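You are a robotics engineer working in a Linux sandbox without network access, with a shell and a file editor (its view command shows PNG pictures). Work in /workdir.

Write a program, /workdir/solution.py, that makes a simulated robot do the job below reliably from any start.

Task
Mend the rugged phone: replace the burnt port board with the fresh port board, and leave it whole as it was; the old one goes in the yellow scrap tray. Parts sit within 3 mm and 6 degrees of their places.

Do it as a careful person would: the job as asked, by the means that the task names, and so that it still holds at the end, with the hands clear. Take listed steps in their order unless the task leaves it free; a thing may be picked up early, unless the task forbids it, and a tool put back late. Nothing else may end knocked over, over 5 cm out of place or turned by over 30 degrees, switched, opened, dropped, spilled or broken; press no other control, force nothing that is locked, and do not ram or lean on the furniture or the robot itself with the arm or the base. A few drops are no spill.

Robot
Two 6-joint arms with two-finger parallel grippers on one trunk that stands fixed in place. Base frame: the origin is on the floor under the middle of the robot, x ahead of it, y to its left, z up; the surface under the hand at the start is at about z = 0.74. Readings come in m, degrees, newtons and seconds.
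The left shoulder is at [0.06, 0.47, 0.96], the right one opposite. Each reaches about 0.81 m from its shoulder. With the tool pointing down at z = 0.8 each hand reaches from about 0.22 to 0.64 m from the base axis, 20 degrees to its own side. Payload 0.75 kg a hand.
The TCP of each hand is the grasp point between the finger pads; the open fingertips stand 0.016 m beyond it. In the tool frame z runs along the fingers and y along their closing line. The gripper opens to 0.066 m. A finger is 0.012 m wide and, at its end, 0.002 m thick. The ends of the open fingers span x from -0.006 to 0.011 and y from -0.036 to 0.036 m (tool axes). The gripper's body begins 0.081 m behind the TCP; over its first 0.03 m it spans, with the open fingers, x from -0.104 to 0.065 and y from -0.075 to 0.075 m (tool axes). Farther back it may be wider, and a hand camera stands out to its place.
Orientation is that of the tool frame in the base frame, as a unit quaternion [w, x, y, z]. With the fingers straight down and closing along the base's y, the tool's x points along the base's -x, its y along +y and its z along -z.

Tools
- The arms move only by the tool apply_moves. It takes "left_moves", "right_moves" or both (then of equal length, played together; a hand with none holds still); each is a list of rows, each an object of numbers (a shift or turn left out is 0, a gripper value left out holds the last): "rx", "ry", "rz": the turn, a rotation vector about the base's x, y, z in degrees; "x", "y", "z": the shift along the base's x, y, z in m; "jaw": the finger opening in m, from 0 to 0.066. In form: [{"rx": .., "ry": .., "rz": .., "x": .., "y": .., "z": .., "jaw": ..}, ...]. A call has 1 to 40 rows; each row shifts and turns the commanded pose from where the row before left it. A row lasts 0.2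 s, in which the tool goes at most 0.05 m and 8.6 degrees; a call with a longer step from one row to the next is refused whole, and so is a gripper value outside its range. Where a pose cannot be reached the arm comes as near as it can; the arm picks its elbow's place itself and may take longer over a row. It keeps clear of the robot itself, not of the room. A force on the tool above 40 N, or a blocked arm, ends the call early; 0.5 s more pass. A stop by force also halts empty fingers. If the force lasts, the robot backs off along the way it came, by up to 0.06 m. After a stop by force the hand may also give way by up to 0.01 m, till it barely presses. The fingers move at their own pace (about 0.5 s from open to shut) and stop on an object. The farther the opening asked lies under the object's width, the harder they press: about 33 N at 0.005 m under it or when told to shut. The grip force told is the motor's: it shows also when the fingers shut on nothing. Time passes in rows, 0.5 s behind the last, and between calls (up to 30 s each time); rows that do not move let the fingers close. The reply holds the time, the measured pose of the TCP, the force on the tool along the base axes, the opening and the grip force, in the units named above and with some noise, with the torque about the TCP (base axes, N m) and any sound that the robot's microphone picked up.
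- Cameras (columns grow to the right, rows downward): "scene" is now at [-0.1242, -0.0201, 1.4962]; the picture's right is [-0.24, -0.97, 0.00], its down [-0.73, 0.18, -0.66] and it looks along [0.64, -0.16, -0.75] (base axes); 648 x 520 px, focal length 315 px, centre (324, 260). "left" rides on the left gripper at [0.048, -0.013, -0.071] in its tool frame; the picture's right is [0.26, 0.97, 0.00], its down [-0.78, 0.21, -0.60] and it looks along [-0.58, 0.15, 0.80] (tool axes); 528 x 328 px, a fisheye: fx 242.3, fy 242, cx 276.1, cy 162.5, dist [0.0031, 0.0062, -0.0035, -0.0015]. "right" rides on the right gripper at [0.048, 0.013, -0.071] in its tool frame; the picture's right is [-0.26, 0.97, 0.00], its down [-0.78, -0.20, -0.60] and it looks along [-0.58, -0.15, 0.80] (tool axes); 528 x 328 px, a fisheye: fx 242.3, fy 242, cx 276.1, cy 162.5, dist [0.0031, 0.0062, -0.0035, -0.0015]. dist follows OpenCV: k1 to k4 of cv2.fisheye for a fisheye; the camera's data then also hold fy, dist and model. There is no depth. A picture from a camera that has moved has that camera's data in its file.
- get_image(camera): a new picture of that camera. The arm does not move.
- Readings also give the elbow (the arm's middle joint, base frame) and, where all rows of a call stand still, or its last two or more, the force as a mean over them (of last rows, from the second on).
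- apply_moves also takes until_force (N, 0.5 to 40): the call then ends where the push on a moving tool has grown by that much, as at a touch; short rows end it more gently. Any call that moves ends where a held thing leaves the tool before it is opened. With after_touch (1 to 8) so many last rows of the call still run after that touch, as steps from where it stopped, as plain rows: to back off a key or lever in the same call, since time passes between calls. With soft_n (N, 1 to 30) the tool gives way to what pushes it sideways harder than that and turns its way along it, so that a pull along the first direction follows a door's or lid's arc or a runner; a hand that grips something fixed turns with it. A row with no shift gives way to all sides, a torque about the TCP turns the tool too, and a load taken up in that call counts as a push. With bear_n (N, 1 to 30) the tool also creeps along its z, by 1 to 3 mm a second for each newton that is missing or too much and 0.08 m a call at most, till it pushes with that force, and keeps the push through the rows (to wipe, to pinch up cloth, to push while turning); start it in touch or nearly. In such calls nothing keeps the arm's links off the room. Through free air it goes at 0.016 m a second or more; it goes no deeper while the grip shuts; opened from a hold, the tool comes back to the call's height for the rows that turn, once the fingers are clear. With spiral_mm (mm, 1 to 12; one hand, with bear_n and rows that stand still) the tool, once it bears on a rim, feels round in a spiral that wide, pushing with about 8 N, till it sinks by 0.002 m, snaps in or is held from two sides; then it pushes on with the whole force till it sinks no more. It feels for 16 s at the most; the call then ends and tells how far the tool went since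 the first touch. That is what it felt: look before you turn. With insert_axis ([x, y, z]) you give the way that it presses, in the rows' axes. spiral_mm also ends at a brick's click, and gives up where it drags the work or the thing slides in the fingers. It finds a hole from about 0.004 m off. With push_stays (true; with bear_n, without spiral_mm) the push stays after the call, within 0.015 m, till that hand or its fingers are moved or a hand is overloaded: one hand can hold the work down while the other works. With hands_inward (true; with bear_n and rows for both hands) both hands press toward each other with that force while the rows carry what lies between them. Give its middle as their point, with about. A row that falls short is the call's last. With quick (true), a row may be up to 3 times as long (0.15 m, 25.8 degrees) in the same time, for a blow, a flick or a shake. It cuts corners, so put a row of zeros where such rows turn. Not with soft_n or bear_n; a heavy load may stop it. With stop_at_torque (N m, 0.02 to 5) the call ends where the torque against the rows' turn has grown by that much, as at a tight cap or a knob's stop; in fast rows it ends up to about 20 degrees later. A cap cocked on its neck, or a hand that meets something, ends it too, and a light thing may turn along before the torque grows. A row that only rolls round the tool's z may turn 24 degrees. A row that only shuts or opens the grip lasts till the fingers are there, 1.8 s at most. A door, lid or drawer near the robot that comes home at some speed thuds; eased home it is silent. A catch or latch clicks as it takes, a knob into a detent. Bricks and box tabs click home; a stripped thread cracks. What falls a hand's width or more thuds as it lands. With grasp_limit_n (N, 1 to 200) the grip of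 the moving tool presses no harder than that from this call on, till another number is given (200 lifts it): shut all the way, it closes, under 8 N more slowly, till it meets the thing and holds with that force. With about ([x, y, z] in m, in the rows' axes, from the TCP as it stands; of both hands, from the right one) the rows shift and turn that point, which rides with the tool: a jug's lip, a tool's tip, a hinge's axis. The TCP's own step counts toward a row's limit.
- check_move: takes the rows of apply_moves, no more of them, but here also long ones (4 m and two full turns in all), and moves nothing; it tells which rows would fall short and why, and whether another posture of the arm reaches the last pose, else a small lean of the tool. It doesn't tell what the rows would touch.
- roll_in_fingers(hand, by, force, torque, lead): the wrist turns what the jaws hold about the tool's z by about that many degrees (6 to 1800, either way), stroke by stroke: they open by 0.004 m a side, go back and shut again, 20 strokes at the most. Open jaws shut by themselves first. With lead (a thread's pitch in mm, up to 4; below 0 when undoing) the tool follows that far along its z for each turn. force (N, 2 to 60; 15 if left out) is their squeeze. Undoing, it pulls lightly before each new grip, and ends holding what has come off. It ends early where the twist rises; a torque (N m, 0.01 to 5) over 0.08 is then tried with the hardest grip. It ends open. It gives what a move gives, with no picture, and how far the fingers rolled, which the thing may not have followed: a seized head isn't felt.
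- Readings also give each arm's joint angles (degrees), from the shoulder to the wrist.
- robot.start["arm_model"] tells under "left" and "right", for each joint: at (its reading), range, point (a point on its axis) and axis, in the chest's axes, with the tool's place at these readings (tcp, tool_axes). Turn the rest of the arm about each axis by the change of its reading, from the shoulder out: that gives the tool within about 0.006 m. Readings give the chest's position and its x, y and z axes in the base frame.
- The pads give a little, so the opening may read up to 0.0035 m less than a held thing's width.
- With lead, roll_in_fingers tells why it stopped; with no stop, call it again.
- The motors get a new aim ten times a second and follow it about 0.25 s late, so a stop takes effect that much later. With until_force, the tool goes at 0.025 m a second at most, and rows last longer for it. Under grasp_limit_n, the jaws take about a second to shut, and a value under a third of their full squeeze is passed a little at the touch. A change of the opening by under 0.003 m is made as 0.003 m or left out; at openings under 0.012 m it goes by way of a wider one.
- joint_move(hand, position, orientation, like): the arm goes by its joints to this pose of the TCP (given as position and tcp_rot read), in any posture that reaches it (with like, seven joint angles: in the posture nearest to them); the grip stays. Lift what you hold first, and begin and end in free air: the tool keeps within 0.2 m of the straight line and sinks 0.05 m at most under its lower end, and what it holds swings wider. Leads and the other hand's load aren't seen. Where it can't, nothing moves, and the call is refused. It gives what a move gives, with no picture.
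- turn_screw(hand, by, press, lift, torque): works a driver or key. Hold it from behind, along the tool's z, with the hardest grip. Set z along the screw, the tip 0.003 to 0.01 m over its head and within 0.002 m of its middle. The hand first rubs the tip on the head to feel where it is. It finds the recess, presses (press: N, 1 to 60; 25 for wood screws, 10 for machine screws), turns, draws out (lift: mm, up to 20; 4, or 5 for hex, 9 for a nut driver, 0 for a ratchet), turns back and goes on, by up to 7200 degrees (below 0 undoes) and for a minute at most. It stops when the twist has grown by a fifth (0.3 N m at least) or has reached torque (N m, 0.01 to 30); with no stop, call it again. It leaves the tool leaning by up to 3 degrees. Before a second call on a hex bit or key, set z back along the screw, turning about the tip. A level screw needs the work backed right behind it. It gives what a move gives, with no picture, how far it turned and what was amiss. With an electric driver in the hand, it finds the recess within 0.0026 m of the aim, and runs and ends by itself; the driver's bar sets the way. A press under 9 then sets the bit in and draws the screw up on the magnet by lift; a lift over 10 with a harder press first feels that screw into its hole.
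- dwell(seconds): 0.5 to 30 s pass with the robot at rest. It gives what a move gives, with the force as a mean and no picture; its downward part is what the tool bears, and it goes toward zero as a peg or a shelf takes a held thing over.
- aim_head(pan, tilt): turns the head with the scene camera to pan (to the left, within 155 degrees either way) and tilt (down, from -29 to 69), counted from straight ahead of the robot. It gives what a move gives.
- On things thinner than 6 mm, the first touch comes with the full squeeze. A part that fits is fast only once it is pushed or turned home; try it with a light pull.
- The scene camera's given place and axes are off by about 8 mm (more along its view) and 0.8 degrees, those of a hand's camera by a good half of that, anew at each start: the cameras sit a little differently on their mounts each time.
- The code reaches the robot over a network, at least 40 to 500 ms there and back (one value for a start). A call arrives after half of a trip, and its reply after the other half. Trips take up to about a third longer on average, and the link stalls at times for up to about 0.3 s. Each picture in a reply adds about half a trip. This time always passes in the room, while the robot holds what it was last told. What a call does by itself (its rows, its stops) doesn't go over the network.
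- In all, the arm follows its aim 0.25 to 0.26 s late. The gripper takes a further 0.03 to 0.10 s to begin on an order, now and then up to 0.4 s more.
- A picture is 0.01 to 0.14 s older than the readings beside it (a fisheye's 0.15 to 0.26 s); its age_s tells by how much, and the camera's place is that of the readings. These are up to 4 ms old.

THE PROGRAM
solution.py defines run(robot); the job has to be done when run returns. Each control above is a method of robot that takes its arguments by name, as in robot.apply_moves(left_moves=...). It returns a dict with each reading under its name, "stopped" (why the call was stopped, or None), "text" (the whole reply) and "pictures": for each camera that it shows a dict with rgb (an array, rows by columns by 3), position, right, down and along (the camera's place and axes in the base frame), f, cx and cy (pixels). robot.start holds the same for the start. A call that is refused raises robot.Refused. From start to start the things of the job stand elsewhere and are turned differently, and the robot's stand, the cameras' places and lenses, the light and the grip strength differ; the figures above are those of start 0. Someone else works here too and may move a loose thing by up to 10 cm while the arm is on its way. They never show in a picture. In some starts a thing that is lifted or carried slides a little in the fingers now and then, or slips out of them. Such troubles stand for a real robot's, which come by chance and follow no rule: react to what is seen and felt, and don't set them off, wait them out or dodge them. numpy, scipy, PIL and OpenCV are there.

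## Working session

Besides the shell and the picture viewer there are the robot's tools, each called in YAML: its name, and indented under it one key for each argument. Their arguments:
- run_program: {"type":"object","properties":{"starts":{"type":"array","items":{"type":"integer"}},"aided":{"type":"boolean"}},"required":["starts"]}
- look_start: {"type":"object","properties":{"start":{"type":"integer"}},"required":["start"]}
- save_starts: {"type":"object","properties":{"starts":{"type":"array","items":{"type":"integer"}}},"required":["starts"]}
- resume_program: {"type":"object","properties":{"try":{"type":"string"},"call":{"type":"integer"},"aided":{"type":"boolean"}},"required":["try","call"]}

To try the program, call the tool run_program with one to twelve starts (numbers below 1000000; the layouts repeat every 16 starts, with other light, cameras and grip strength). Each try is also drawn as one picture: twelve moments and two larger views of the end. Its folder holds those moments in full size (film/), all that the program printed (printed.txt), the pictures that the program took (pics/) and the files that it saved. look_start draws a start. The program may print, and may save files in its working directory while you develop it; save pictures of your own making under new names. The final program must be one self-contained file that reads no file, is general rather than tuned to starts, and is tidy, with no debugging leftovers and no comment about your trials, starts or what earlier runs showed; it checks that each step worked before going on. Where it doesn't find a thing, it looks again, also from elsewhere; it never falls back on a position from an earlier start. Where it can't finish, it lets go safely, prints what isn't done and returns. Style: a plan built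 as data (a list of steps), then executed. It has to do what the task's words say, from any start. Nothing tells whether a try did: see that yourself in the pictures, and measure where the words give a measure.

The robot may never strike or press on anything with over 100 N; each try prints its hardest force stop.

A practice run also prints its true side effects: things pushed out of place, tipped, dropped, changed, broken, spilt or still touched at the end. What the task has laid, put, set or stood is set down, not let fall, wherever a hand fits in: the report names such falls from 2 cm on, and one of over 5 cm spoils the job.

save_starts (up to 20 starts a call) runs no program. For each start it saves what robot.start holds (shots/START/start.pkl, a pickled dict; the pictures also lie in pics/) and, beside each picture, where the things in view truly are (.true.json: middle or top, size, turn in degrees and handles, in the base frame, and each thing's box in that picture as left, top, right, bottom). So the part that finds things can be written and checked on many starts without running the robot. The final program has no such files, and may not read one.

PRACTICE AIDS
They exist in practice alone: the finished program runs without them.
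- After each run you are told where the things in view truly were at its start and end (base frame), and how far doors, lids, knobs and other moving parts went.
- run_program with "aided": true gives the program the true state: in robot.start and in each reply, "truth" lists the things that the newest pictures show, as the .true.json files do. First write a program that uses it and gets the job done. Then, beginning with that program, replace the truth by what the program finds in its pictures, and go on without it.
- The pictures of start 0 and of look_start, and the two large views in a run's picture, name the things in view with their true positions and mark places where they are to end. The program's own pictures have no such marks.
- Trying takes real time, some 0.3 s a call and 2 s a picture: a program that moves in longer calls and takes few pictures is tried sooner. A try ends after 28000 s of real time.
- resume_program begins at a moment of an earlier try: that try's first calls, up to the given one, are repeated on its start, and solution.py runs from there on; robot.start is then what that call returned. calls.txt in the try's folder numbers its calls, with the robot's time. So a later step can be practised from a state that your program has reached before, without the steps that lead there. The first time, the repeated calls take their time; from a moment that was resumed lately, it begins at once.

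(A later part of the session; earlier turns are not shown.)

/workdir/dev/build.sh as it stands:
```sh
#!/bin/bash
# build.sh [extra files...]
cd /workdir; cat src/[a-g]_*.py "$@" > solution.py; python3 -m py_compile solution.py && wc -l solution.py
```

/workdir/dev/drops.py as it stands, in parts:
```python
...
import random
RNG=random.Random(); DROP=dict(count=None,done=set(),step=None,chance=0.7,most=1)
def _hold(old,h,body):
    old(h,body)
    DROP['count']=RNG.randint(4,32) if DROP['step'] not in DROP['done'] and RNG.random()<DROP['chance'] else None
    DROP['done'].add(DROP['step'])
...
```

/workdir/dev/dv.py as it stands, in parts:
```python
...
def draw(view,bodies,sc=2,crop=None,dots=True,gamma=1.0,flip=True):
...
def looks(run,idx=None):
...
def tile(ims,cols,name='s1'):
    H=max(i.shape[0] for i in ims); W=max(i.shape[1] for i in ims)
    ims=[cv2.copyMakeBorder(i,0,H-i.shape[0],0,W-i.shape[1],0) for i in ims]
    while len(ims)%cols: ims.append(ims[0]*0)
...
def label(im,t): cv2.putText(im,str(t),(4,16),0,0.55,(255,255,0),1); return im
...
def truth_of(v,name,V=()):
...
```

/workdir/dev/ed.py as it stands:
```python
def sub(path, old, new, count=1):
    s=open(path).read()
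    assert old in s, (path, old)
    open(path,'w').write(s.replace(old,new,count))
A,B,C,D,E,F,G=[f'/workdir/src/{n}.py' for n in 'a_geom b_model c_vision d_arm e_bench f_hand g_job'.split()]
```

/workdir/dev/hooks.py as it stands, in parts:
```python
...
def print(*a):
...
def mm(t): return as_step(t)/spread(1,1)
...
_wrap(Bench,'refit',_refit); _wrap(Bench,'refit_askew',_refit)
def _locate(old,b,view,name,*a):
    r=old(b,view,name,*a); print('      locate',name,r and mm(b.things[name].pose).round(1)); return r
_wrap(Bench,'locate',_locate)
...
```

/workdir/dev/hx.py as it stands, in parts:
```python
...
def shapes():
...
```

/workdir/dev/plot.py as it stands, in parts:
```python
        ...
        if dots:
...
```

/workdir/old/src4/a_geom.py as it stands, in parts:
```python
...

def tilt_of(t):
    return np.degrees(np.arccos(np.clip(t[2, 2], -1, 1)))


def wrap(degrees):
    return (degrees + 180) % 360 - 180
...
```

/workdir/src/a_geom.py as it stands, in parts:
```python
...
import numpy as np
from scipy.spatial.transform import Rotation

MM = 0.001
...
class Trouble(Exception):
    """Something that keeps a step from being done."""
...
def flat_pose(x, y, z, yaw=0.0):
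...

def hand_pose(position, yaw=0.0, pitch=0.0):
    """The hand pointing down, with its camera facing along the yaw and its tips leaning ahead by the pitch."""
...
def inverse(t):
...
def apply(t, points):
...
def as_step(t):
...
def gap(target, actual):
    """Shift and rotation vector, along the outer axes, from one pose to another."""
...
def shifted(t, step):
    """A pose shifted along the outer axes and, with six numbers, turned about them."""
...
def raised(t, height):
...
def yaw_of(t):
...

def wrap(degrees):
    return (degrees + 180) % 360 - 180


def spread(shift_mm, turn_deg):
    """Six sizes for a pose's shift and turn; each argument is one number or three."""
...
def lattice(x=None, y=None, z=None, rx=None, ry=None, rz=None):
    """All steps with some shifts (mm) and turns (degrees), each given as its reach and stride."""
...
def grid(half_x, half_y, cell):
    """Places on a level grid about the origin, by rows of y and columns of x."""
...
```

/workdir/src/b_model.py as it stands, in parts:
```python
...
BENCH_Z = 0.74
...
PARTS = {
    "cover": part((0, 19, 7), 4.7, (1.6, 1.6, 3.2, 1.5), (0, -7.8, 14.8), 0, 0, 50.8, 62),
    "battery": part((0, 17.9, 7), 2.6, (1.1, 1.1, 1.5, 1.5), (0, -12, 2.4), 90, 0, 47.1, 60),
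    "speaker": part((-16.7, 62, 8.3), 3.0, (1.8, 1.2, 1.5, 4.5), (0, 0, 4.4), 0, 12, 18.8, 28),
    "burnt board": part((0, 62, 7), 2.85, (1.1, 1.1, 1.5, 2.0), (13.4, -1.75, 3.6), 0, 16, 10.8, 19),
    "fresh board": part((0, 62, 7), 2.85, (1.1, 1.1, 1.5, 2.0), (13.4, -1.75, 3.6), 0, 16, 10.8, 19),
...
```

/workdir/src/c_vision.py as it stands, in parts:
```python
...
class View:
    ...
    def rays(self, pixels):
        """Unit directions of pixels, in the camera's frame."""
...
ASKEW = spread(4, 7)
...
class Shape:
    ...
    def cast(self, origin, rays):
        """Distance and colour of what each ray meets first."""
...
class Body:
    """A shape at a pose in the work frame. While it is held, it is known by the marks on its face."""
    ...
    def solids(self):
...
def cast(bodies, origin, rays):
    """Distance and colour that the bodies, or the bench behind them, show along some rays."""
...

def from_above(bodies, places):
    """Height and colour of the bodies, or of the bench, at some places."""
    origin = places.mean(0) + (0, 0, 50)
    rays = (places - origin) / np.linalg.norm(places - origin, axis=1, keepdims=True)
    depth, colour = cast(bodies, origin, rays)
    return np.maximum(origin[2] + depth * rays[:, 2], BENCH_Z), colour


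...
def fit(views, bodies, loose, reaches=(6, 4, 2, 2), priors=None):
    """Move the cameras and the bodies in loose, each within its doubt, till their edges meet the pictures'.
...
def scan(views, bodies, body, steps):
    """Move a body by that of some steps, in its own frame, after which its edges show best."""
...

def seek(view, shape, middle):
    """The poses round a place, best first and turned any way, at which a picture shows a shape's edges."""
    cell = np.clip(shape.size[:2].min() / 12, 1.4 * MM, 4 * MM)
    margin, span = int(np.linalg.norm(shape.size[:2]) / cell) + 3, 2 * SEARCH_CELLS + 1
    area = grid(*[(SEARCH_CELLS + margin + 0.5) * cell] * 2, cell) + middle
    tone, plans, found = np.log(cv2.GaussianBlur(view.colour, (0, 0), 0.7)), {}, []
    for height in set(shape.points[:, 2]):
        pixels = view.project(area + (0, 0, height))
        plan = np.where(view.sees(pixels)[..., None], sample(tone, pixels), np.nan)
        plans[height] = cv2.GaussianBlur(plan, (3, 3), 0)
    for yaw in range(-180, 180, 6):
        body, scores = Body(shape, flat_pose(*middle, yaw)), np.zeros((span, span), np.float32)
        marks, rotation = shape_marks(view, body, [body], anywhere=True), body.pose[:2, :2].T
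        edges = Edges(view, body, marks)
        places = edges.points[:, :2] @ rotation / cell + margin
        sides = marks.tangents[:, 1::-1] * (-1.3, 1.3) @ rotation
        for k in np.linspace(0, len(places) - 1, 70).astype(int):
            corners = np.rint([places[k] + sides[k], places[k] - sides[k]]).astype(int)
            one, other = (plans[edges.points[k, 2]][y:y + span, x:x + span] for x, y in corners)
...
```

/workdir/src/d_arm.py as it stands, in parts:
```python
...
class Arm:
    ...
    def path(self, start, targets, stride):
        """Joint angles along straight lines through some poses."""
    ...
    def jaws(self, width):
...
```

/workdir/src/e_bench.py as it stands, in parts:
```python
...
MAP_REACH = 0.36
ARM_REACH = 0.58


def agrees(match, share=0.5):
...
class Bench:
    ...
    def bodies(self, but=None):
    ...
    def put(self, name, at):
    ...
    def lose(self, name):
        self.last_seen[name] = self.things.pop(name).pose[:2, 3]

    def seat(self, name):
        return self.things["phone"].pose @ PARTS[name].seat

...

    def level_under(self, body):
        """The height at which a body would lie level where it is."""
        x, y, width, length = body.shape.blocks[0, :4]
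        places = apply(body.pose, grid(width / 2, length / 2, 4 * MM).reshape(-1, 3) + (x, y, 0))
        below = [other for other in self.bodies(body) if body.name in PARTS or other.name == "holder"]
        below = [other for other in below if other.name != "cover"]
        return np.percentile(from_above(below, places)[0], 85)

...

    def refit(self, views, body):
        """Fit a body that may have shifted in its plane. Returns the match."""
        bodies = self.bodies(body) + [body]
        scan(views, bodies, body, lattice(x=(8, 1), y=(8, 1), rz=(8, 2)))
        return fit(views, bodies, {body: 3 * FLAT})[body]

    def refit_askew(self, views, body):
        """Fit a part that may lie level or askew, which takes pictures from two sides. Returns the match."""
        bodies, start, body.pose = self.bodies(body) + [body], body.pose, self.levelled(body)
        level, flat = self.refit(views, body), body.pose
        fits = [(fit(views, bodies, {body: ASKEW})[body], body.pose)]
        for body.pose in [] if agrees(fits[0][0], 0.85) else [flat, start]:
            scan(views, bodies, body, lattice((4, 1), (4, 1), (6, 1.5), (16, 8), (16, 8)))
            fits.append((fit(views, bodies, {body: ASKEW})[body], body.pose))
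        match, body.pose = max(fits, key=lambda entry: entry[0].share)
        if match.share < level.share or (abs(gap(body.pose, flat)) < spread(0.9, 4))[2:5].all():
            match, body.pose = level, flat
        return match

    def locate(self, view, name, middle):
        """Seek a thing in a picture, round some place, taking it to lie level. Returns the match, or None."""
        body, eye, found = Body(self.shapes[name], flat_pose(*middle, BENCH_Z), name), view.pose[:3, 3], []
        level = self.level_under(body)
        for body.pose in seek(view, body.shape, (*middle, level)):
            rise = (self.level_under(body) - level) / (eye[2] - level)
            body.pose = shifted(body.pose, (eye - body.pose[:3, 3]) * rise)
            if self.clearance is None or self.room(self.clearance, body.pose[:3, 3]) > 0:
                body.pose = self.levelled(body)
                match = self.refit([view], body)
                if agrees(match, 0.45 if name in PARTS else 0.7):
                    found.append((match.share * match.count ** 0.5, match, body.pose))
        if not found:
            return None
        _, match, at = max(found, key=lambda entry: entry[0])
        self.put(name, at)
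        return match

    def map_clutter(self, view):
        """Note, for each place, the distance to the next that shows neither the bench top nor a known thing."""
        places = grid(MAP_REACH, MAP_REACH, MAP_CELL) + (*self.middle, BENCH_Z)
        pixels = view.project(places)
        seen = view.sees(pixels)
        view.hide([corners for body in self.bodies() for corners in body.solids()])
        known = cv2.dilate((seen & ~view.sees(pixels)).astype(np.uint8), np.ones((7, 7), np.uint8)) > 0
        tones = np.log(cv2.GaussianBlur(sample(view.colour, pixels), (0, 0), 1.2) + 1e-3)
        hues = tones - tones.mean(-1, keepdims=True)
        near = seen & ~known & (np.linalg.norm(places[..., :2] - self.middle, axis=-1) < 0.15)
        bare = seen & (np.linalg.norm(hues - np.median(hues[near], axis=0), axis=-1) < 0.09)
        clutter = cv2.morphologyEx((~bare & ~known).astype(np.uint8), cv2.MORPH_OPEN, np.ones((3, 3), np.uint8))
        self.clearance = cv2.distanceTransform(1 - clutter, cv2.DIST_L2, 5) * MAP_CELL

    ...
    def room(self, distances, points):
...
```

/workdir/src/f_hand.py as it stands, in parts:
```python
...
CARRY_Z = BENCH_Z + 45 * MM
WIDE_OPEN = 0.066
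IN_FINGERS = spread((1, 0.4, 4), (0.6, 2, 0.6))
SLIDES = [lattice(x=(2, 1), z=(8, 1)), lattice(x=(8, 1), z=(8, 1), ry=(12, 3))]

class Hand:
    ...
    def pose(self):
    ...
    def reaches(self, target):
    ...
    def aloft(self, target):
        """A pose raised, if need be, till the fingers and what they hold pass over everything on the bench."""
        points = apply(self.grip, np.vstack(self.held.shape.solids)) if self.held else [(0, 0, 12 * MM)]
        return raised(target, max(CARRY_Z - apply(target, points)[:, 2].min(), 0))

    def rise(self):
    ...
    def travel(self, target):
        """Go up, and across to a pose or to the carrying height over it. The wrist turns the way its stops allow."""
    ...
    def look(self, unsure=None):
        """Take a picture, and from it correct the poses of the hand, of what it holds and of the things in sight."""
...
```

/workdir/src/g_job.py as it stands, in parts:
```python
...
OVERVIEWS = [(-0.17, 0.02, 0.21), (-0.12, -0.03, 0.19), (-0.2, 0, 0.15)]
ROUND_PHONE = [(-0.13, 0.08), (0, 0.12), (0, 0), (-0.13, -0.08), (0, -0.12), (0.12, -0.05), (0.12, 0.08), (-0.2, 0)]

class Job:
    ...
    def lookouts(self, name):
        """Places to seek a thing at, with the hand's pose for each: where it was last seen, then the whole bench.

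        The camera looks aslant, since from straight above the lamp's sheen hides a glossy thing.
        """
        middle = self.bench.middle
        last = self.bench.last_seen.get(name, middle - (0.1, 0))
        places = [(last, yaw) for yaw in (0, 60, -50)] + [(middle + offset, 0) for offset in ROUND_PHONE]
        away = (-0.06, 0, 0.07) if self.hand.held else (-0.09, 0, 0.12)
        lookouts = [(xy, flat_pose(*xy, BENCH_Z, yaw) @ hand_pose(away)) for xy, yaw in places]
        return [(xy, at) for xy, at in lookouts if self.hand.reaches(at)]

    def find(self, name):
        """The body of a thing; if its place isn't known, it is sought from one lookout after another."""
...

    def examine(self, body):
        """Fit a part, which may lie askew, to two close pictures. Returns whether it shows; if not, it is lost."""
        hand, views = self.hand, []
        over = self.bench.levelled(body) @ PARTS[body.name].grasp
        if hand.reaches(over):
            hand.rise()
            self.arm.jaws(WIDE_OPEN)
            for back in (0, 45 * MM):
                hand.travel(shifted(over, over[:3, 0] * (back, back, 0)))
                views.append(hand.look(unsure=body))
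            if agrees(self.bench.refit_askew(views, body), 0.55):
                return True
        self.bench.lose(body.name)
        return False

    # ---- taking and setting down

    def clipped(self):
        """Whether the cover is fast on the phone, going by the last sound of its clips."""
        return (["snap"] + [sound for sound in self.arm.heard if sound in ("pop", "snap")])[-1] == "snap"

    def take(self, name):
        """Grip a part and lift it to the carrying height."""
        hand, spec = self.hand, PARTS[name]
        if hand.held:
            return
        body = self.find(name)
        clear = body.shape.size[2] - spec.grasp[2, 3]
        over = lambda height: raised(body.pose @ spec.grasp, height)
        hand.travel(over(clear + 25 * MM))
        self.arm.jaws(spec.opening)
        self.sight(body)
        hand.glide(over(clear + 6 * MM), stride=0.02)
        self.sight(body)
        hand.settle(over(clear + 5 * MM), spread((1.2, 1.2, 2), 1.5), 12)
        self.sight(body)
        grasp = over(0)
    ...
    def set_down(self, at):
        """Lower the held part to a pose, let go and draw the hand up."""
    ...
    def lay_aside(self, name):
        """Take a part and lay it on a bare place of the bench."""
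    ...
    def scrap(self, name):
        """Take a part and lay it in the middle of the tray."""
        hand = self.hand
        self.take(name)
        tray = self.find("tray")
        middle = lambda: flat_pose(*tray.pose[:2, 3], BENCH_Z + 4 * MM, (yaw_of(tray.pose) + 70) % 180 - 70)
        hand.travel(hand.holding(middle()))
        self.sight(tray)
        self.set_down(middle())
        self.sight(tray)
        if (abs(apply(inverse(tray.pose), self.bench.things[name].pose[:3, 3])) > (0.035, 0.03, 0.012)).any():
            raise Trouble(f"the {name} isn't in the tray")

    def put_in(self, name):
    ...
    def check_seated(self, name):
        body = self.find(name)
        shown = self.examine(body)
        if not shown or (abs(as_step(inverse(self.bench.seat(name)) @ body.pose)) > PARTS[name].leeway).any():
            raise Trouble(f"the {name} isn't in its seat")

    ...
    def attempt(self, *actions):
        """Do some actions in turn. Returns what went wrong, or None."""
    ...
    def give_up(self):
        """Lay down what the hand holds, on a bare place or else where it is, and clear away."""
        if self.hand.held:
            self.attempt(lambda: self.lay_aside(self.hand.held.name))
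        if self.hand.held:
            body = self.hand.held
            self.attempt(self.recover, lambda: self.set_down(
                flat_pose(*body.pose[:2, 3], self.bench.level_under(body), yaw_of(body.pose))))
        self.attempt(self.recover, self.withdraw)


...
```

```bash
cd /workdir && python3 - <<'EOF'
exec(open('dev/ed.py').read())
sub(A,"from scipy.spatial","from scipy.optimize import linprog\nfrom scipy.spatial")
sub(A,'''def wrap(''','''def tilt_of(t):
    return np.degrees(np.arccos(min(t[2, 2], 1)))


def wrap(''')
sub(C,'''def seek(view, shape, middle):
    """The poses round a place, best first and turned any way, at which a picture shows a shape's edges."""
''','''def seek(view, shape, middle, yaws=range(-180, 180, 6)):
    """The level poses round a place, best first, at which a picture shows a shape's edges."""
''')
sub(C,"for yaw in range(-180, 180, 6):","for yaw in yaws:")
s=open(E).read()
a=s.index("    def level_under"); b=s.index("    def refit(self")
s=s[:a]+'''    def ground(self, body):
        """Points on what lies under a body. The cover is hollow, and rests on its rim alone."""
        x, y, width, length = body.shape.blocks[0, :4]
        shares = grid(12, 12, 1).reshape(-1, 3) / 12
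        shares = shares[abs(shares).max(1) >= (body.name == "cover")]
        places = apply(body.pose, shares * (width / 2 - MM, length / 2 - MM, 0) + (x, y, 0))
        below = [other for other in self.bodies(body) if body.name in PARTS or other.name == "holder"]
        return np.c_[places[:, :2], heights(below, places)]

    def levelled(self, body):
        """The pose in which a body would lie level on most of what is under it."""
        return flat_pose(*body.pose[:2, 3], np.percentile(self.ground(body)[:, 2], 65), yaw_of(body.pose))

    def rested(self, body):
        """The pose in which a body would lie on the highest points under it, with its middle as low as can be."""
        points = self.ground(body)
        places = np.c_[points[:, :2] - body.pose[:2, 3], np.ones(len(points))]
        along_x, along_y, height = linprog(places.mean(0), -places, -points[:, 2], bounds=(None, None)).x
        level = flat_pose(*body.pose[:2, 3], height, yaw_of(body.pose))
        return shifted(level, np.r_[0, 0, 0, np.arctan([along_y, -along_x, 0])])

    def lodgings(self, body, eye):
        """The poses on the line of sight to a body in which it could lie, level or aslant."""
        seen, poses = body.pose, []
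        for height in BENCH_Z + np.arange(0, 40, 5) * MM:
            body.pose = shifted(seen, (eye - seen[:3, 3]) * (height - seen[2, 3]) / (eye[2] - seen[2, 3]))
            for at in (self.levelled(body), self.rested(body)):
                new = all((abs(gap(at, other)) > spread(2, 4))[2:5].any() for other in poses)
                poses += [at] if new and abs(at[2, 3] - height) < 3.5 * MM else []
        return poses

'''+s[b:]
a=s.index("    def refit_askew"); b=s.index("    def map_clutter")
s=s[:a]+'''    def refit_askew(self, views, body):
        """Fit a part that may lie level or askew, which takes pictures from two sides. Returns the match."""
        bodies, start, body.pose = self.bodies(body) + [body], body.pose, self.levelled(body)
        level, flat, rested = self.refit(views, body), body.pose, self.rested(body)
        fits = [(fit(views, bodies, {body: ASKEW})[body], body.pose)]
        for body.pose in [] if agrees(fits[0][0], 0.85) else [flat, rested, start]:
            scan(views, bodies, body, lattice((4, 1), (4, 1), (6, 1.5), (16, 8), (16, 8)))
            fits.append((fit(views, bodies, {body: ASKEW})[body], body.pose))
        match, body.pose = max(fits, key=lambda entry: entry[0].share)
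        if match.share < level.share or (abs(gap(body.pose, flat)) < spread(0.9, 4))[2:5].all():
            match, body.pose = level, flat
        return match

    def locate(self, view, name, last):
        """Seek a thing in a picture, round the pose that it last had. Returns the match, or None."""
        body, turned, found = Body(self.shapes[name], last, name), MOST_TURNED.get(name, 90), []
        for body.pose in seek(view, body.shape, self.levelled(body)[:3, 3], yaw_of(last) + np.r_[-turned:turned:6]):
            for body.pose in self.lodgings(body, view.pose[:3, 3]):
                if self.clearance is None or self.room(self.clearance, body.pose[:3, 3]) > 0:
                    match = self.refit([view], body)
                    if name in PARTS and tilt_of(body.pose) > 2:
                        match = fit([view], self.bodies() + [body], {body: ASKEW})[body]
                    if agrees(match, 0.45 if name in PARTS else 0.7):
                        found.append((match.share * match.count ** 0.5, match, body.pose))
        if not found:
            return None
        _, match, at = max(found, key=lambda entry: entry[0])
        self.put(name, at)
        return match

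'''+s[b:]
open(E,'w').write(s)
sub(E,"self.last_seen[name] = self.things.pop(name).pose[:2, 3]","self.last_seen[name] = self.things.pop(name).pose")
sub(E,"ARM_REACH = 0.58\n",'ARM_REACH = 0.58\nMOST_TURNED = {"speaker": 42, "fresh board": 180}\n')
sub(C,'''def from_above(bodies, places):
    """Height and colour of the bodies, or of the bench, at some places."""
''','''def heights(bodies, places):
    """The height of the bodies, or of the bench, at some places."""
''')
sub(C,'''    depth, colour = cast(bodies, origin, rays)
    return np.maximum(origin[2] + depth * rays[:, 2], BENCH_Z), colour
''','''    return np.maximum(origin[2] + cast(bodies, origin, rays)[0] * rays[:, 2], BENCH_Z)
''')
EOF
grep -n "from_above\|level_under\|last_seen\|locate(" src/*.py | cut -c1-170
```

```text
src/e_bench.py:20:        self.things, self.last_seen, self.middle, self.clearance = {}, {}, None, None
src/e_bench.py:29:        self.last_seen[name] = self.things.pop(name).pose
src/e_bench.py:104:    def locate(self, view, name, last):
src/g_job.py:58:        bench.locate(view, "tray", bench.middle)
src/g_job.py:59:        if bench.locate(view, "board rest", bench.middle - (0.1, 0)):
src/g_job.py:60:            bench.last_seen["fresh board"] = bench.things["board rest"].pose[:2, 3]
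src/g_job.py:73:        last = self.bench.last_seen.get(name, middle - (0.1, 0))
src/g_job.py:90:                bench.locate(view, "board rest", place)
src/g_job.py:91:            match = bench.locate(view, name, place)
src/g_job.py:310:                flat_pose(*body.pose[:2, 3], self.bench.level_under(body), yaw_of(body.pose))))
```

```bash
cd /workdir && python3 - <<'EOF'
exec(open('dev/ed.py').read())
sub(G,'''        bench.locate(view, "tray", bench.middle)
        if bench.locate(view, "board rest", bench.middle - (0.1, 0)):
            bench.last_seen["fresh board"] = bench.things["board rest"].pose[:2, 3]
''','''        bench.locate(view, "tray", flat_pose(*bench.middle, BENCH_Z))
        if bench.locate(view, "board rest", bench.last_pose("board rest")):
            bench.last_seen["fresh board"] = bench.things["board rest"].pose
''')
sub(G,'''        middle = self.bench.middle
        last = self.bench.last_seen.get(name, middle - (0.1, 0))
        places = [(last, yaw) for yaw in (0, 60, -50)] + [(middle + offset, 0) for offset in ROUND_PHONE]
        away = (-0.06, 0, 0.07) if self.hand.held else (-0.09, 0, 0.12)
        lookouts = [(xy, flat_pose(*xy, BENCH_Z, yaw) @ hand_pose(away)) for xy, yaw in places]
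        return [(xy, at) for xy, at in lookouts if self.hand.reaches(at)]
''','''        middle, last = self.bench.middle, self.bench.last_pose(name)
        places = [(last[:2, 3], yaw) for yaw in (0, 60, -50)] + [(middle + offset, 0) for offset in ROUND_PHONE]
        away = (-0.06, 0, 0.07) if self.hand.held else (-0.09, 0, 0.12)
        lookouts = [(xy, flat_pose(*xy, BENCH_Z, yaw) @ hand_pose(away)) for xy, yaw in places]
        return [(flat_pose(*xy, BENCH_Z, yaw_of(last)), at) for xy, at in lookouts if self.hand.reaches(at)]
''')
sub(G,'''            match = bench.locate(view, name, place)
            if match and (agrees(match, 0.7) or self.examine(bench.things[name])):
                break
''','''            if bench.locate(view, name, place) and (name not in PARTS or self.examine(bench.things[name])):
                break
            bench.things.pop(name, None)
''')
s=open(G).read()
a=s.index("    def examine"); b=s.index("    # ---- taking")
s=s[:a]+'''    def examine(self, body):
        """Fit a part, which may lie askew, to close pictures from two sides. Returns whether it shows."""
        hand, views = self.hand, []
        over = hand.aloft(self.bench.levelled(body) @ PARTS[body.name].grasp)
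        stands = [shifted(over, over[:3, :2] @ offset * (1, 1, 0)) for offset in STANDS]
        hand.rise()
        self.arm.jaws(WIDE_OPEN)
        for stand in [stand for stand in stands if hand.reaches(stand)][:2]:
            hand.travel(stand)
            views.append(hand.look(unsure=body))
        return len(views) == 2 and agrees(self.bench.refit_askew(views, body), 0.55)

'''+s[b:]
open(G,'w').write(s)
sub(G,"ROUND_PHONE =","STANDS = [(0, 0), (0.04, -0.02), (-0.03, -0.02), (0.04, 0.02)]\nROUND_PHONE =")
sub(G,"over = lambda height: raised(body.pose @ spec.grasp, height)","over = lambda height: body.pose @ raised(spec.grasp, height)")
sub(G,'''        """Take a part and lay it in the middle of the tray."""
        hand = self.hand
        self.take(name)
''','''        """Take a part and lay it in the middle of the tray."""
        hand = self.hand
        if self.in_tray(name):
            return
        self.take(name)
''')
sub(G,'''        if (abs(apply(inverse(tray.pose), self.bench.things[name].pose[:3, 3])) > (0.035, 0.03, 0.012)).any():
            raise Trouble(f"the {name} isn't in the tray")
''','''        if not self.in_tray(name):
            raise Trouble(f"the {name} isn't in the tray")

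    def in_tray(self, name):
        place = self.find(name).pose[:3, 3]
        return not self.hand.held and (abs(apply(inverse(self.find("tray").pose), place)) < (0.045, 0.036, 0.01)).all()
''')
sub(G,'''        hand, spec = self.hand, PARTS[name]
        self.take(name)
        body = hand.held
''','''        hand, spec = self.hand, PARTS[name]
        if not hand.held and tilt_of(self.find(name).pose) > 3:
            self.lay_aside(name)
        self.take(name)
        body = hand.held
''')
sub(G,'''        shown = self.examine(body)
        if not shown or (abs(as_step(inverse(self.bench.seat(name)) @ body.pose)) > PARTS[name].leeway).any():
            raise''','''        if not self.examine(body):
            self.bench.lose(name)
            raise Trouble(f"the {name} doesn't show in its seat")
        if (abs(as_step(inverse(self.bench.seat(name)) @ body.pose)) > PARTS[name].leeway).any():
            raise''')
sub(G,'''            body = self.hand.held
            self.attempt(self.recover, lambda: self.set_down(
                flat_pose(*body.pose[:2, 3], self.bench.level_under(body), yaw_of(body.pose))))
''','''            self.attempt(self.recover, lambda: self.set_down(self.bench.levelled(self.hand.held)))
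''')
sub(E,'''    def seat(self''','''    def last_pose(self, name):
        """Where a thing was last seen or, if it never was, the middle of the bench before the phone."""
        return self.last_seen.get(name, flat_pose(*self.middle - (0.1, 0), BENCH_Z))

    def seat(self''')
sub(F,'''        points = apply(self.grip, np.vstack(self.held.shape.solids)) if self.held else [(0, 0, 12 * MM)]
        return raised(target, max(CARRY_Z - apply(target, points)[:, 2].min(), 0))
''','''        points = apply(self.grip, np.vstack(self.held.shape.solids)) if self.held else BELOW_TIPS
        tops = [corners[:, 2].max() + 6 * MM for body in self.bench.bodies(self.held) for corners in body.solids()]
        return raised(target, max(max(tops + [CARRY_Z]) - apply(target, points)[:, 2].min(), 0))
''')
sub(F,"WIDE_OPEN = 0.066\n","WIDE_OPEN = 0.066\nBELOW_TIPS = np.array([(0, -35, 12), (0, 35, 12)]) * MM\n")
sub('/workdir/dev/hooks.py',"def _locate(old,b,view,name,*a):\n    r=old(b,view,name,*a); print('      locate',name,r and mm(b.things[name].pose).round(1))","def _locate(old,b,view,name,*a):\n    r=old(b,view,name,*a); print('      locate',name,r and (round(r.share,2),mm(b.things[name].pose).round(1)))")
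EOF
cat > dev/t_loc.py <<'EOF'
import sys; sys.path.insert(0,'dev')
from dv import *
def replay(run,name,idx=None,verbose=False):
    V=looks(run)
    for v in V:
        if v.L['tag']=='find' and name not in v.L['things'] and (idx is None or v.i in idx):
            last=v.L['last_seen'].get(name)
            if last is None: continue
            if len(last)==2:
                p=[u for u in V[:v.i] if name in u.L['things']]
                if not p: continue
                last=flat_pose(*last,BENCH_Z,yaw_of(p[-1].L['things'][name][0]))
            t=time.process_time(); m=v.bench.locate(v,name,last); tr=truth_of(v,name,V[v.i:v.i+3])
            ph=inverse(v.bench.things['phone'].pose)
            print(v.tag,name,m and (round(m.share,2),m.count),m and (as_step(ph@v.bench.things[name].pose)/spread(1,1)).round(1),tr and (tr['centre'],tr['yaw'],tr['tilt']),'%.1fs'%(time.process_time()-t))
if __name__=='__main__':
    for r in sys.argv[1:]:
        for n in PARTS: replay(r,n)
EOF
python3 dev/t_loc.py 046_start0 046_start1 046_start2 046_start4 046_start5 2>&1 | cut -c1-170 | head -40
```

```text
046_start0 L18 find battery (np.float64(0.96), 206) [ 0.1 18.4  7.1  0.  -0.   0.1] ([0.501, -0.116, 0.762], 180.0, 0) 2.2s
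046_start0 L35 find speaker (np.float64(0.71), 93) [-17.8  61.3  10.1  -0.4   2.8   5.6] ([0.484, -0.073, 0.762], 179.0, 0) 1.4s
046_start1 L8 find cover (np.float64(0.55), 345) [-4.6 21.8  7.   0.   0.   0.2] ([0.495, -0.114, 0.772], 179.0, 5) 2.3s
046_start1 L10 find cover (np.float64(1.0), 351) [-5.7 20.8 11.5 -2.2 -3.9 -0.9] ([0.495, -0.114, 0.772], 179.0, 5) 2.3s
046_start1 L12 find cover (np.float64(1.0), 351) [-5.7 20.8 11.6 -2.2 -3.9 -0.9] ([0.495, -0.114, 0.772], 179.0, 5) 2.5s
046_start1 L14 find cover (np.float64(1.0), 351) [-5.7 20.8 11.6 -2.2 -3.9 -1. ] ([0.495, -0.114, 0.772], 179.0, 5) 2.1s
046_start2 L8 find cover (np.float64(0.94), 393) [ -0.5 -80.    8.7  16.   14.1 -56.9] ([0.5, -0.219, 0.771], 124.0, 20) 1.4s
046_start2 L9 find cover (np.float64(0.91), 294) [ -0.9 -80.9  10.8  15.5  14.2 -56.5] ([0.5, -0.219, 0.771], 124.0, 20) 2.1s
046_start2 L122 find cover (np.float64(1.0), 351) [ 0.9 19.   7.   0.   0.   0. ] ([0.5, -0.116, 0.77], 180.0, 0) 2.3s
046_start2 L28 find battery (np.float64(0.9), 206) [ -97.3 -128.   -10.     0.    -0.    -0.6] ([0.404, -0.263, 0.745], 180.0, 0) 1.8s
046_start2 L46 find speaker (np.float64(1.0), 93) [-86.3  44.4 -10.    0.    0.    1.3] ([0.414, -0.091, 0.744], -179.0, 0) 1.2s
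046_start2 L92 find speaker (np.float64(0.92), 93) [-83.6  45.3 -10.    0.    0.   14.5] ([0.416, -0.09, 0.744], -165.0, 0) 1.2s
046_start2 L74 find fresh board (np.float64(0.96), 119) [-145.2   88.     2.     0.     0.    26.9] ([0.355, -0.047, 0.756], -153.0, 0) 2.0s
046_start4 L19 find battery (np.float64(0.95), 206) [ 104.2 -115.6  -10.     0.    -0.   -14. ] ([0.604, -0.251, 0.745], 166.0, 0) 2.2s
046_start4 L37 find speaker (np.float64(0.96), 93) [-79.2  94.6 -10.    0.    0.   -1. ] ([0.421, -0.04, 0.744], 179.0, 0) 1.3s
046_start5 L19 find battery (np.float64(0.96), 206) [-101.4   35.3  -10.     0.     0.   -14.2] ([0.399, -0.1, 0.745], 166.0, 0) 1.7s
046_start5 L37 find speaker (np.float64(1.0), 84) [-82.  115.4 -10.    0.    0.    0.1] ([0.418, -0.02, 0.744], -180.0, 0) 1.2s
046_start5 L91 find speaker (np.float64(0.87), 93) [ -1.5 157.9 -10.    0.    0.   -2.1] ([0.499, 0.023, 0.744], -179.0, 0) 0.7s
046_start5 L54 find burnt board (np.float64(0.79), 85) [-129.5  -44.7   -6.     0.     0.     1.2] ([0.371, -0.179, 0.748], -179.0, 0) 1.3s
046_start5 L58 find burnt board (np.float64(0.85), 85) [-129.6  -44.5   -6.     0.     0.     1.2] ([0.371, -0.179, 0.748], -179.0, 0) 1.4s
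046_start5 L61 find burnt board (np.float64(0.6), 70) [-32.1 -54.4   7.    0.   -0.   96.4] ([0.371, -0.179, 0.748], -179.0, 0) 1.3s
046_start5 L62 find burnt board (np.float64(0.53), 102) [-37.4 -47.6  19.1  45.1 -46.1 -82.2] ([0.371, -0.179, 0.748], -179.0, 0) 1.4s
046_start5 L65 find burnt board (np.float64(0.52), 87) [-38.1 -46.3  18.3  34.6 -35.1 -86. ] ([0.371, -0.179, 0.748], -179.0, 0) 1.5s
046_start5 L66 find burnt board (np.float64(0.49), 93) [-30.1  57.2   9.4  16.9   4.8 -87.6] ([0.371, -0.179, 0.748], -179.0, 0) 1.4s
046_start5 L67 find burnt board (np.float64(0.72), 53) [-121.   -44.4   -6.     0.     0.     0.9] ([0.371, -0.179, 0.748], -179.0, 0) 1.6s
```

```bash
cd /workdir && sed -i 's/RNG.randint(4,32)/RNG.randint(8,30)/; s/chance=0.7/chance=0.85/' dev/drops.py && dev/build.sh dev/hooks.py dev/drops.py && cat > dev/dr.py <<'EOF'
import sys,glob,re
for f in sorted(glob.glob(f'runs/{sys.argv[1]}*/log.txt')):
    out=[]; last=None
    for l in open(f).read().splitlines():
        m=re.search(r'FOUND (.*?) \[(.*?)\] (.*)',l)
        if m and 'NOTF' not in l:
            t=re.search(r'(\d\.\d+)\], (\S+), (\S+)\)',m[3]); v=[float(x) for x in m[2].split()]
            out.append(f"{m[1][:3]}(z{v[2]-740:.0f},t{(v[3]**2+v[4]**2)**.5:.0f}/{t and t[3]})")
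        elif re.search(r'STOP|thud|CRASH|NOTF',l) or re.match(r'[a-zA-Z]',l) and 'slipped' not in l:
            l=re.sub(r'\s+',' ',l); l=l.split(': ')[-1][:60] if 'NOTF' not in l else l
            if l!=last: out.append('<'+l+'>')
            last=l
    print(f[5:16],*out[1:])
EOF
```

```text
1590 solution.py
```

run_program:
  starts: [6,7,8,9,10,11]
  aided: true

```text
start 6: the program ran to its end; ended at 670 s after 441 calls; force stops 0; side effects: none; picture: runs/047_start6/film.png
truly, at the start (base frame, m): fresh port board middle [0.357, -0.029, 0.756], turned -152.0 degrees; orange back cover middle [0.5, -0.116, 0.768], turned -180.0 degrees; yellow scrap tray top [0.35, -0.205, 0.744], turned -180.0 degrees; board rest middle [0.357, -0.029, 0.746], turned -152.0 degrees; yellow scrap tray middle [0.35, -0.205, 0.752], turned -180.0 degrees; rugged phone middle [0.5, -0.135, 0.759], turned -180.0 degrees; leaflet middle [0.492, -0.446, 0.873], turned -180.0 degrees
truly, at the end (base frame, m): fresh port board middle [0.5, -0.073, 0.761], turned -180.0 degrees; orange back cover middle [0.5, -0.115, 0.768], turned -180.0 degrees; burnt port board middle [0.348, -0.206, 0.748], turned -180.0 degrees; yellow scrap tray top [0.35, -0.205, 0.744], turned -180.0 degrees; yellow scrap tray middle [0.35, -0.205, 0.752], turned -180.0 degrees; board rest middle [0.357, -0.029, 0.746], turned -152.0 degrees; rugged phone middle [0.5, -0.135, 0.759], turned -180.0 degrees; leaflet middle [0.492, -0.446, 0.873], turned -180.0 degrees
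take the cover off: the cover slipped out of the fingers
take the battery out: the battery slipped out of the fingers
take the speaker out: the speaker slipped out of the fingers
put the fresh board in: the fresh board slipped out of the fingers
press the cover home: the cover slipped out of the fingers
The phone is mended, and the burnt board lies in the tray.

start 7: the program ran to its end; ended at 445 s after 253 calls; force stops 0; side effects: none; picture: runs/047_start7/film.png
truly, at the start (base frame, m): fresh port board middle [0.329, -0.042, 0.756], turned -175.0 degrees; orange back cover middle [0.5, -0.116, 0.768], turned 180.0 degrees; yellow scrap tray top [0.35, -0.205, 0.744], turned -180.0 degrees; board rest middle [0.329, -0.042, 0.746], turned -175.0 degrees; leaflet middle [0.536, -0.478, 0.873], turned 173.0 degrees; yellow scrap tray middle [0.35, -0.205, 0.752], turned -180.0 degrees; rugged phone middle [0.5, -0.135, 0.759], turned 180.0 degrees
truly, at the end (base frame, m): fresh port board middle [0.329, -0.042, 0.756], turned -175.0 degrees; speaker module middle [0.42, -0.06, 0.744], turned -180.0 degrees; large battery middle [0.38, -0.116, 0.745], turned 90.0 degrees; orange back cover middle [0.503, -0.29, 0.751], turned 91.0 degrees; burnt port board middle [0.374, -0.182, 0.758], turned -174.0 degrees; yellow scrap tray top [0.35, -0.205, 0.744], turned -180.0 degrees; board rest middle [0.329, -0.042, 0.746], turned -175.0 degrees; yellow scrap tray middle [0.35, -0.205, 0.752], turned -180.0 degrees; rugged phone middle [0.5, -0.135, 0.759], turned -180.0 degrees; leaflet middle [0.536, -0.478, 0.873], turned 173.0 degrees
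take the cover off: the cover slipped out of the fingers
put the burnt board in the tray: the burnt board slipped out of the fingers
put the burnt board in the tray: the burnt board isn't where it was
put the burnt board in the tray: the burnt board isn't where it was
put the burnt board in the tray: something holds the hand back
put the burnt board in the tray: something holds the hand back
Not done: put the burnt board in the tray; put the fresh board in; put the speaker back; put the battery back; press the cover home; draw the hand awa

start 8: the program ran to its end; ended at 490 s after 373 calls; force stops 0; side effects: none; picture: runs/047_start8/film.png
truly, at the start (base frame, m): fresh port board middle [0.374, -0.074, 0.756], turned -177.0 degrees; orange back cover middle [0.5, -0.116, 0.768], turned 180.0 degrees; yellow scrap tray top [0.35, -0.205, 0.744], turned -180.0 degrees; leaflet middle [0.497, -0.483, 0.873], turned 176.0 degrees; yellow scrap tray middle [0.35, -0.205, 0.752], turned -180.0 degrees; board rest middle [0.374, -0.074, 0.746], turned -177.0 degrees; rugged phone middle [0.5, -0.135, 0.759], turned 180.0 degrees
truly, at the end (base frame, m): fresh port board middle [0.499, -0.074, 0.761], turned 180.0 degrees; speaker module middle [0.483, -0.073, 0.762], turned -179.0 degrees; large battery middle [0.499, -0.118, 0.762], turned 180.0 degrees; orange back cover middle [0.551, -0.177, 0.765], turned 175.0 degrees; burnt port board middle [0.354, -0.204, 0.748], turned -179.0 degrees; yellow scrap tray top [0.349, -0.209, 0.744], turned 179.0 degrees; board rest middle [0.374, -0.074, 0.746], turned -177.0 degrees; yellow scrap tray middle [0.349, -0.209, 0.752], turned 179.0 degrees; rugged phone middle [0.5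, -0.135, 0.759], turned 180.0 degrees; leaflet middle [0.497, -0.483, 0.873], turned 176.0 degrees
take the speaker out: the speaker slipped out of the fingers
put the burnt board in the tray: the burnt board slipped out of the fingers
put the fresh board in: the fresh board slipped out of the fingers
put the battery back: the battery slipped out of the fingers
press the cover home: the cover slipped out of the fingers
press the cover home: a pose is out of reach
press the cover home: a pose is out of reach
press the cover home: a pose is out of reach
press the cover home: a pose is out of reach
Not done: press the cover home; draw the hand away.

start 9: the program ran to its end; ended at 99 s after 67 calls; force stops 0; side effects: none; picture: runs/047_start9/film.png
truly, at the start (base frame, m): fresh port board middle [0.345, -0.08, 0.756], turned 170.0 degrees; orange back cover middle [0.5, -0.116, 0.768], turned 180.0 degrees; yellow scrap tray top [0.35, -0.205, 0.744], turned -180.0 degrees; board rest middle [0.345, -0.08, 0.746], turned 170.0 degrees; rugged phone middle [0.5, -0.135, 0.759], turned 180.0 degrees; leaflet middle [0.543, -0.436, 0.873], turned 162.0 degrees; yellow scrap tray middle [0.35, -0.205, 0.752], turned -180.0 degrees
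truly, at the end (base frame, m): fresh port board middle [0.345, -0.08, 0.756], turned 170.0 degrees; speaker module middle [0.483, -0.073, 0.762], turned -180.0 degrees; large battery middle [0.5, -0.118, 0.762], turned -180.0 degrees; orange back cover middle [0.566, -0.199, 0.765], turned 168.0 degrees; burnt port board middle [0.499, -0.073, 0.761], turned -180.0 degrees; yellow scrap tray top [0.35, -0.205, 0.744], turned -180.0 degrees; board rest middle [0.345, -0.08, 0.746], turned 170.0 degrees; yellow scrap tray middle [0.35, -0.205, 0.752], turned -180.0 degrees; rugged phone middle [0.5, -0.135, 0.759], turned -180.0 degrees; leaflet middle [0.543, -0.436, 0.873], turned 162.0 degrees
take the cover off: the cover slipped out of the fingers
take the cover off: a pose is out of reach
take the cover off: a pose is out of reach
take the cover off: a pose is out of reach
take the cover off: a pose is out of reach
Not done: take the cover off; take the battery out; take the speaker out; put the burnt board in the tray; put the fresh board in; put the speaker bac

start 10: the program ran to its end; ended at 112 s after 65 calls; force stops 0; side effects: none; picture: runs/047_start10/film.png
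truly, at the start (base frame, m): fresh port board middle [0.32, -0.049, 0.756], turned 169.0 degrees; orange back cover middle [0.5, -0.116, 0.768], turned 180.0 degrees; yellow scrap tray top [0.374, -0.181, 0.744], turned 112.0 degrees; leaflet middle [0.511, -0.468, 0.873], turned 178.0 degrees; board rest middle [0.32, -0.049, 0.746], turned 169.0 degrees; yellow scrap tray middle [0.374, -0.181, 0.752], turned 112.0 degrees; rugged phone middle [0.5, -0.135, 0.759], turned 180.0 degrees
truly, at the end (base frame, m): fresh port board middle [0.32, -0.049, 0.756], turned 169.0 degrees; speaker module middle [0.483, -0.073, 0.762], turned -180.0 degrees; large battery middle [0.5, -0.118, 0.762], turned -180.0 degrees; orange back cover middle [0.558, -0.167, 0.765], turned 175.0 degrees; burnt port board middle [0.5, -0.073, 0.761], turned -180.0 degrees; yellow scrap tray top [0.374, -0.181, 0.744], turned 112.0 degrees; board rest middle [0.32, -0.049, 0.746], turned 169.0 degrees; yellow scrap tray middle [0.374, -0.181, 0.752], turned 112.0 degrees; rugged phone middle [0.5, -0.135, 0.759], turned 180.0 degrees; leaflet middle [0.511, -0.468, 0.873], turned 178.0 degrees
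take the cover off: the cover slipped out of the fingers
take the cover off: a pose is out of reach
take the cover off: a pose is out of reach
take the cover off: a pose is out of reach
take the cover off: a pose is out of reach
Not done: take the cover off; take the battery out; take the speaker out; put the burnt board in the tray; put the fresh board in; put the speaker bac

start 11: the program ran to its end; ended at 410 s after 252 calls; force stops 0; side effects: none; picture: runs/047_start11/film.png
truly, at the start (base frame, m): fresh port board middle [0.323, -0.102, 0.756], turned 168.0 degrees; orange back cover middle [0.5, -0.116, 0.768], turned 180.0 degrees; yellow scrap tray top [0.35, -0.205, 0.744], turned -180.0 degrees; leaflet middle [0.501, -0.423, 0.873], turned 165.0 degrees; board rest middle [0.323, -0.102, 0.746], turned 168.0 degrees; yellow scrap tray middle [0.35, -0.205, 0.752], turned -180.0 degrees; rugged phone middle [0.5, -0.135, 0.759], turned 180.0 degrees
truly, at the end (base frame, m): fresh port board middle [0.323, -0.102, 0.756], turned 168.0 degrees; speaker module middle [0.484, -0.075, 0.768], turned -173.0 degrees; large battery middle [0.599, -0.24, 0.745], turned 180.0 degrees; orange back cover middle [0.372, -0.018, 0.751], turned 75.0 degrees; burnt port board middle [0.5, -0.074, 0.761], turned -180.0 degrees; yellow scrap tray top [0.35, -0.205, 0.744], turned -180.0 degrees; board rest middle [0.323, -0.102, 0.746], turned 168.0 degrees; yellow scrap tray middle [0.35, -0.205, 0.752], turned -180.0 degrees; rugged phone middle [0.5, -0.135, 0.759], turned -180.0 degrees; leaflet middle [0.501, -0.423, 0.873], turned 165.0 degrees
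take the cover off: the cover slipped out of the fingers
take the battery out: the battery slipped out of the fingers
take the speaker out: the speaker slipped out of the fingers
take the speaker out: something holds the hand back
take the speaker out: something holds the hand back
take the speaker out: something holds the hand back
take the speaker out: something holds the hand back
Not done: take the speaker out; put the burnt board in the tray; put the fresh board in; put the speaker back; put the battery back; press the cover h
```

```bash
cd /workdir && python3 dev/dr.py 047; for s in 8 9 10; do grep -h "FOUND cover" runs/047_start$s/log.txt | tail -1; done; grep -h "FOUND\|refit_askew" runs/047_start7/log.txt | tail -7 | cut -c1-150; grep -A40 "DROP speaker" runs/047_start11/log.txt | grep -v "refit s" | cut -c1-170 | head -22
```

```text
047_start10 cov(z15,t23/23) <a pose is out of reach> <take the cover off; take the battery out; take the speaker o>
047_start11 cov(z14,t22/21) bat(z17,t0/0) spe(z17,t13/90) <something holds the hand back> <take the speaker out; put the burnt board in the tray; put t>
047_start6/ cov(z14,t25/23) bat(z19,t3/4) spe(z0,t0/0) fre(z12,t0/0) cov(z0,t0/0) <The phone is mended, and the burnt board lies in the tray.>
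047_start7/ cov(z20,t2/2) bur(z12,t16/22) <the burnt board isn't where it was> bur(z18,t25/22) bur(z20,t17/22) <something holds the hand back> <put the burnt board in the tray; put the fresh board in; put>
047_start8/ spe(z0,t0/0) bur(z4,t0/0) fre(z12,t0/0) bat(z0,t0/0) cov(z14,t23/23) <a pose is out of reach> <press the cover home; draw the hand away.>
047_start9/ cov(z15,t23/23) <a pose is out of reach> <take the cover off; take the battery out; take the speaker o>
      FOUND cover [ 545.1 -156.8  754.5    1.2   23.2   -5.1] [([0.551, -0.177, 0.765], 175.0, 23)]
      FOUND cover [ 549.1 -184.7  755.1    2.4   22.8  -11.6] [([0.566, -0.199, 0.765], 168.0, 23)]
      FOUND cover [ 554.6 -156.7  754.8    1.    23.4   -4.4] [([0.558, -0.167, 0.765], 175.0, 23)]
         refit_askew burnt board 0.16/156 [-107.   -49.1   11.5   -1.7  -25.5  -89.7] [([0.374, -0.182, 0.758], -174.0, 22)]
         refit_askew burnt board 0.90/49 [-28.5 -54.7   2.2 -11.1  11.   88.5] [([0.374, -0.182, 0.758], -174.0, 22)]
      FOUND burnt board [ 484.3 -193.   752.2  -11.1   11.    88. ] [([0.374, -0.182, 0.758], -174.0, 22)]
         refit_askew burnt board 0.56/82 [-28.8 -55.2   7.6   4.6  24.9  86.5] [([0.374, -0.182, 0.758], -174.0, 22)]
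      FOUND burnt board [ 484.7 -193.3  757.6    4.7   24.9   86. ] [([0.374, -0.182, 0.758], -174.0, 22)]
         refit_askew burnt board 0.69/54 [-12.8 -48.7  10.1  -7.7  14.8 177.8] [([0.374, -0.182, 0.758], -174.0, 22)]
      FOUND burnt board [ 500.7 -186.9  760.1   -7.6   14.7  177.3] [([0.374, -0.182, 0.758], -174.0, 22)]
      DROP speaker at [-16.  65.  33.   0.  -0.   0.] w 0.0
      lose speaker
take the speaker out: the speaker slipped out of the fingers
  291 #179 L48 find tips [-106.6   65.7  109.1] dc [-0.3 -0.   0.1  0.  -0.1  0. ] hold:1.00/361 phon:0.86/784 burn:0.87/67 tray:0.86/183 boar:1.00/68 fres:0.98/57 cove:1
      locate speaker (np.float64(0.51), array([374.6, -28.4, 761.6,  -0. ,   0. , -14.6]))
  297 #182 L49 examine tips [-126.5  112.7   48.3] dc [-0.4 -0.5  0.3 -0.3  0.2  0. ] hold:0.92/299 phon:0.67/883 burn:0.52/73 tray:0.96/129 boar:1.00/140 fres:0.83/121 c
  300 #184 L50 examine tips [-167.8  103.7   45.9] dc [-0.1 -0.5 -0.  -0.1  0.   0. ] hold:0.87/331 phon:0.70/939 burn:0.50/74 tray:0.96/130 boar:0.99/126 fres:0.74/94 co
         refit_askew speaker 0.36/124 [-130.8  115.6   10.7  -11.4   -8.2  -14.7] [([0.484, -0.075, 0.768], -173.0, 90)]
  307 #187 L51 find tips [-60.  -14.2 108.5] dc [-0.2  2.2 -0.5  0.3 -0.2 -0.1] hold:0.98/427 phon:0.83/1055 burn:0.69/71 tray:1.00/22 boar:1.00/91 fres:0.91/117 cove:0.9
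      locate speaker (np.float64(0.55), array([ 467.4, -189.5,  768.5,   -0. ,   -0. ,    2.6]))
  313 #190 L52 examine tips [-30.7 -51.4  46.2] dc [ 0.8 -1.2 -0.7 -0.2 -0.3 -0.2] hold:0.98/346 phon:0.85/808 burn:0.45/47 batt:0.94/191
  316 #192 L53 examine tips [-69.1 -69.6  47.4] dc [-0.3 -0.4  0.  -0.1  0.1 -0.1] hold:0.98/343 phon:0.83/658 tray:1.00/57 cove:0.98/42 batt:0.95/204
         refit_askew speaker 0.67/51 [-25.1 -47.9   6.9  12.8   2.2  -0.9] [([0.484, -0.075, 0.768], -173.0, 90)]
      FOUND speaker [ 474.2 -188.4  756.9   12.8    2.2   -0.4] [([0.484, -0.075, 0.768], -173.0, 90)]
  321 #195 L54 take tips [-22.9 -56.6  55.1] dc [ 0.7  0.5  0.9  0.  -0.4 -0.1] hold:0.97/238 phon:0.85/920 burn:0.56/70 batt:0.93/137 spea:0.73/26
  324 #197 L55 take tips [-24.6 -51.8  23.8] dc [ 0.5 -0.5 -0.1  0.1 -0.  -0.1] hold:0.89/230 phon:0.83/830 burn:0.61/71 batt:0.96/138 spea:0.80/25
take the speaker out: something holds the hand back
  342 #209 L56 take tips [-25.2 -56.   52.3] dc [-0.3  0.5  0.2 -0.  -0.   0. ] hold:0.97/232 phon:0.84/904 burn:0.62/71 batt:0.91/137 spea:0.85/27
  345 #211 L57 take tips [-26.3 -52.8  23.5] dc [ 0.1 -0.3 -0.2  0.1  0.   0. ] hold:0.89/242 phon:0.84/815 burn:0.55/71 batt:0.95/141 spea:0.78/27
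take the speaker out: something holds the hand back
  363 #223 L58 take tips [-25.  -55.8  54.4] dc [-0.1  0.3  0.3 -0.1 -0.  -0. ] hold:0.97/229 phon:0.84/912 burn:0.60/70 batt:0.90/135 spea:0.78/27
```

```bash
cd /workdir && python3 - <<'EOF'
import sys; sys.path.insert(0,'dev')
from dv import *
V=looks('047_start7'); F=[v for v in V if v.L['tag']=='find' and 'burnt board' not in v.L['things']]
print([v.i for v in F])
tile([label(draw(v,[],sc=1.3,dots=False,gamma=0.8),v.tag) for v in F[:4]],2)
EOF
```

```text
[49, 52, 57, 61]
```

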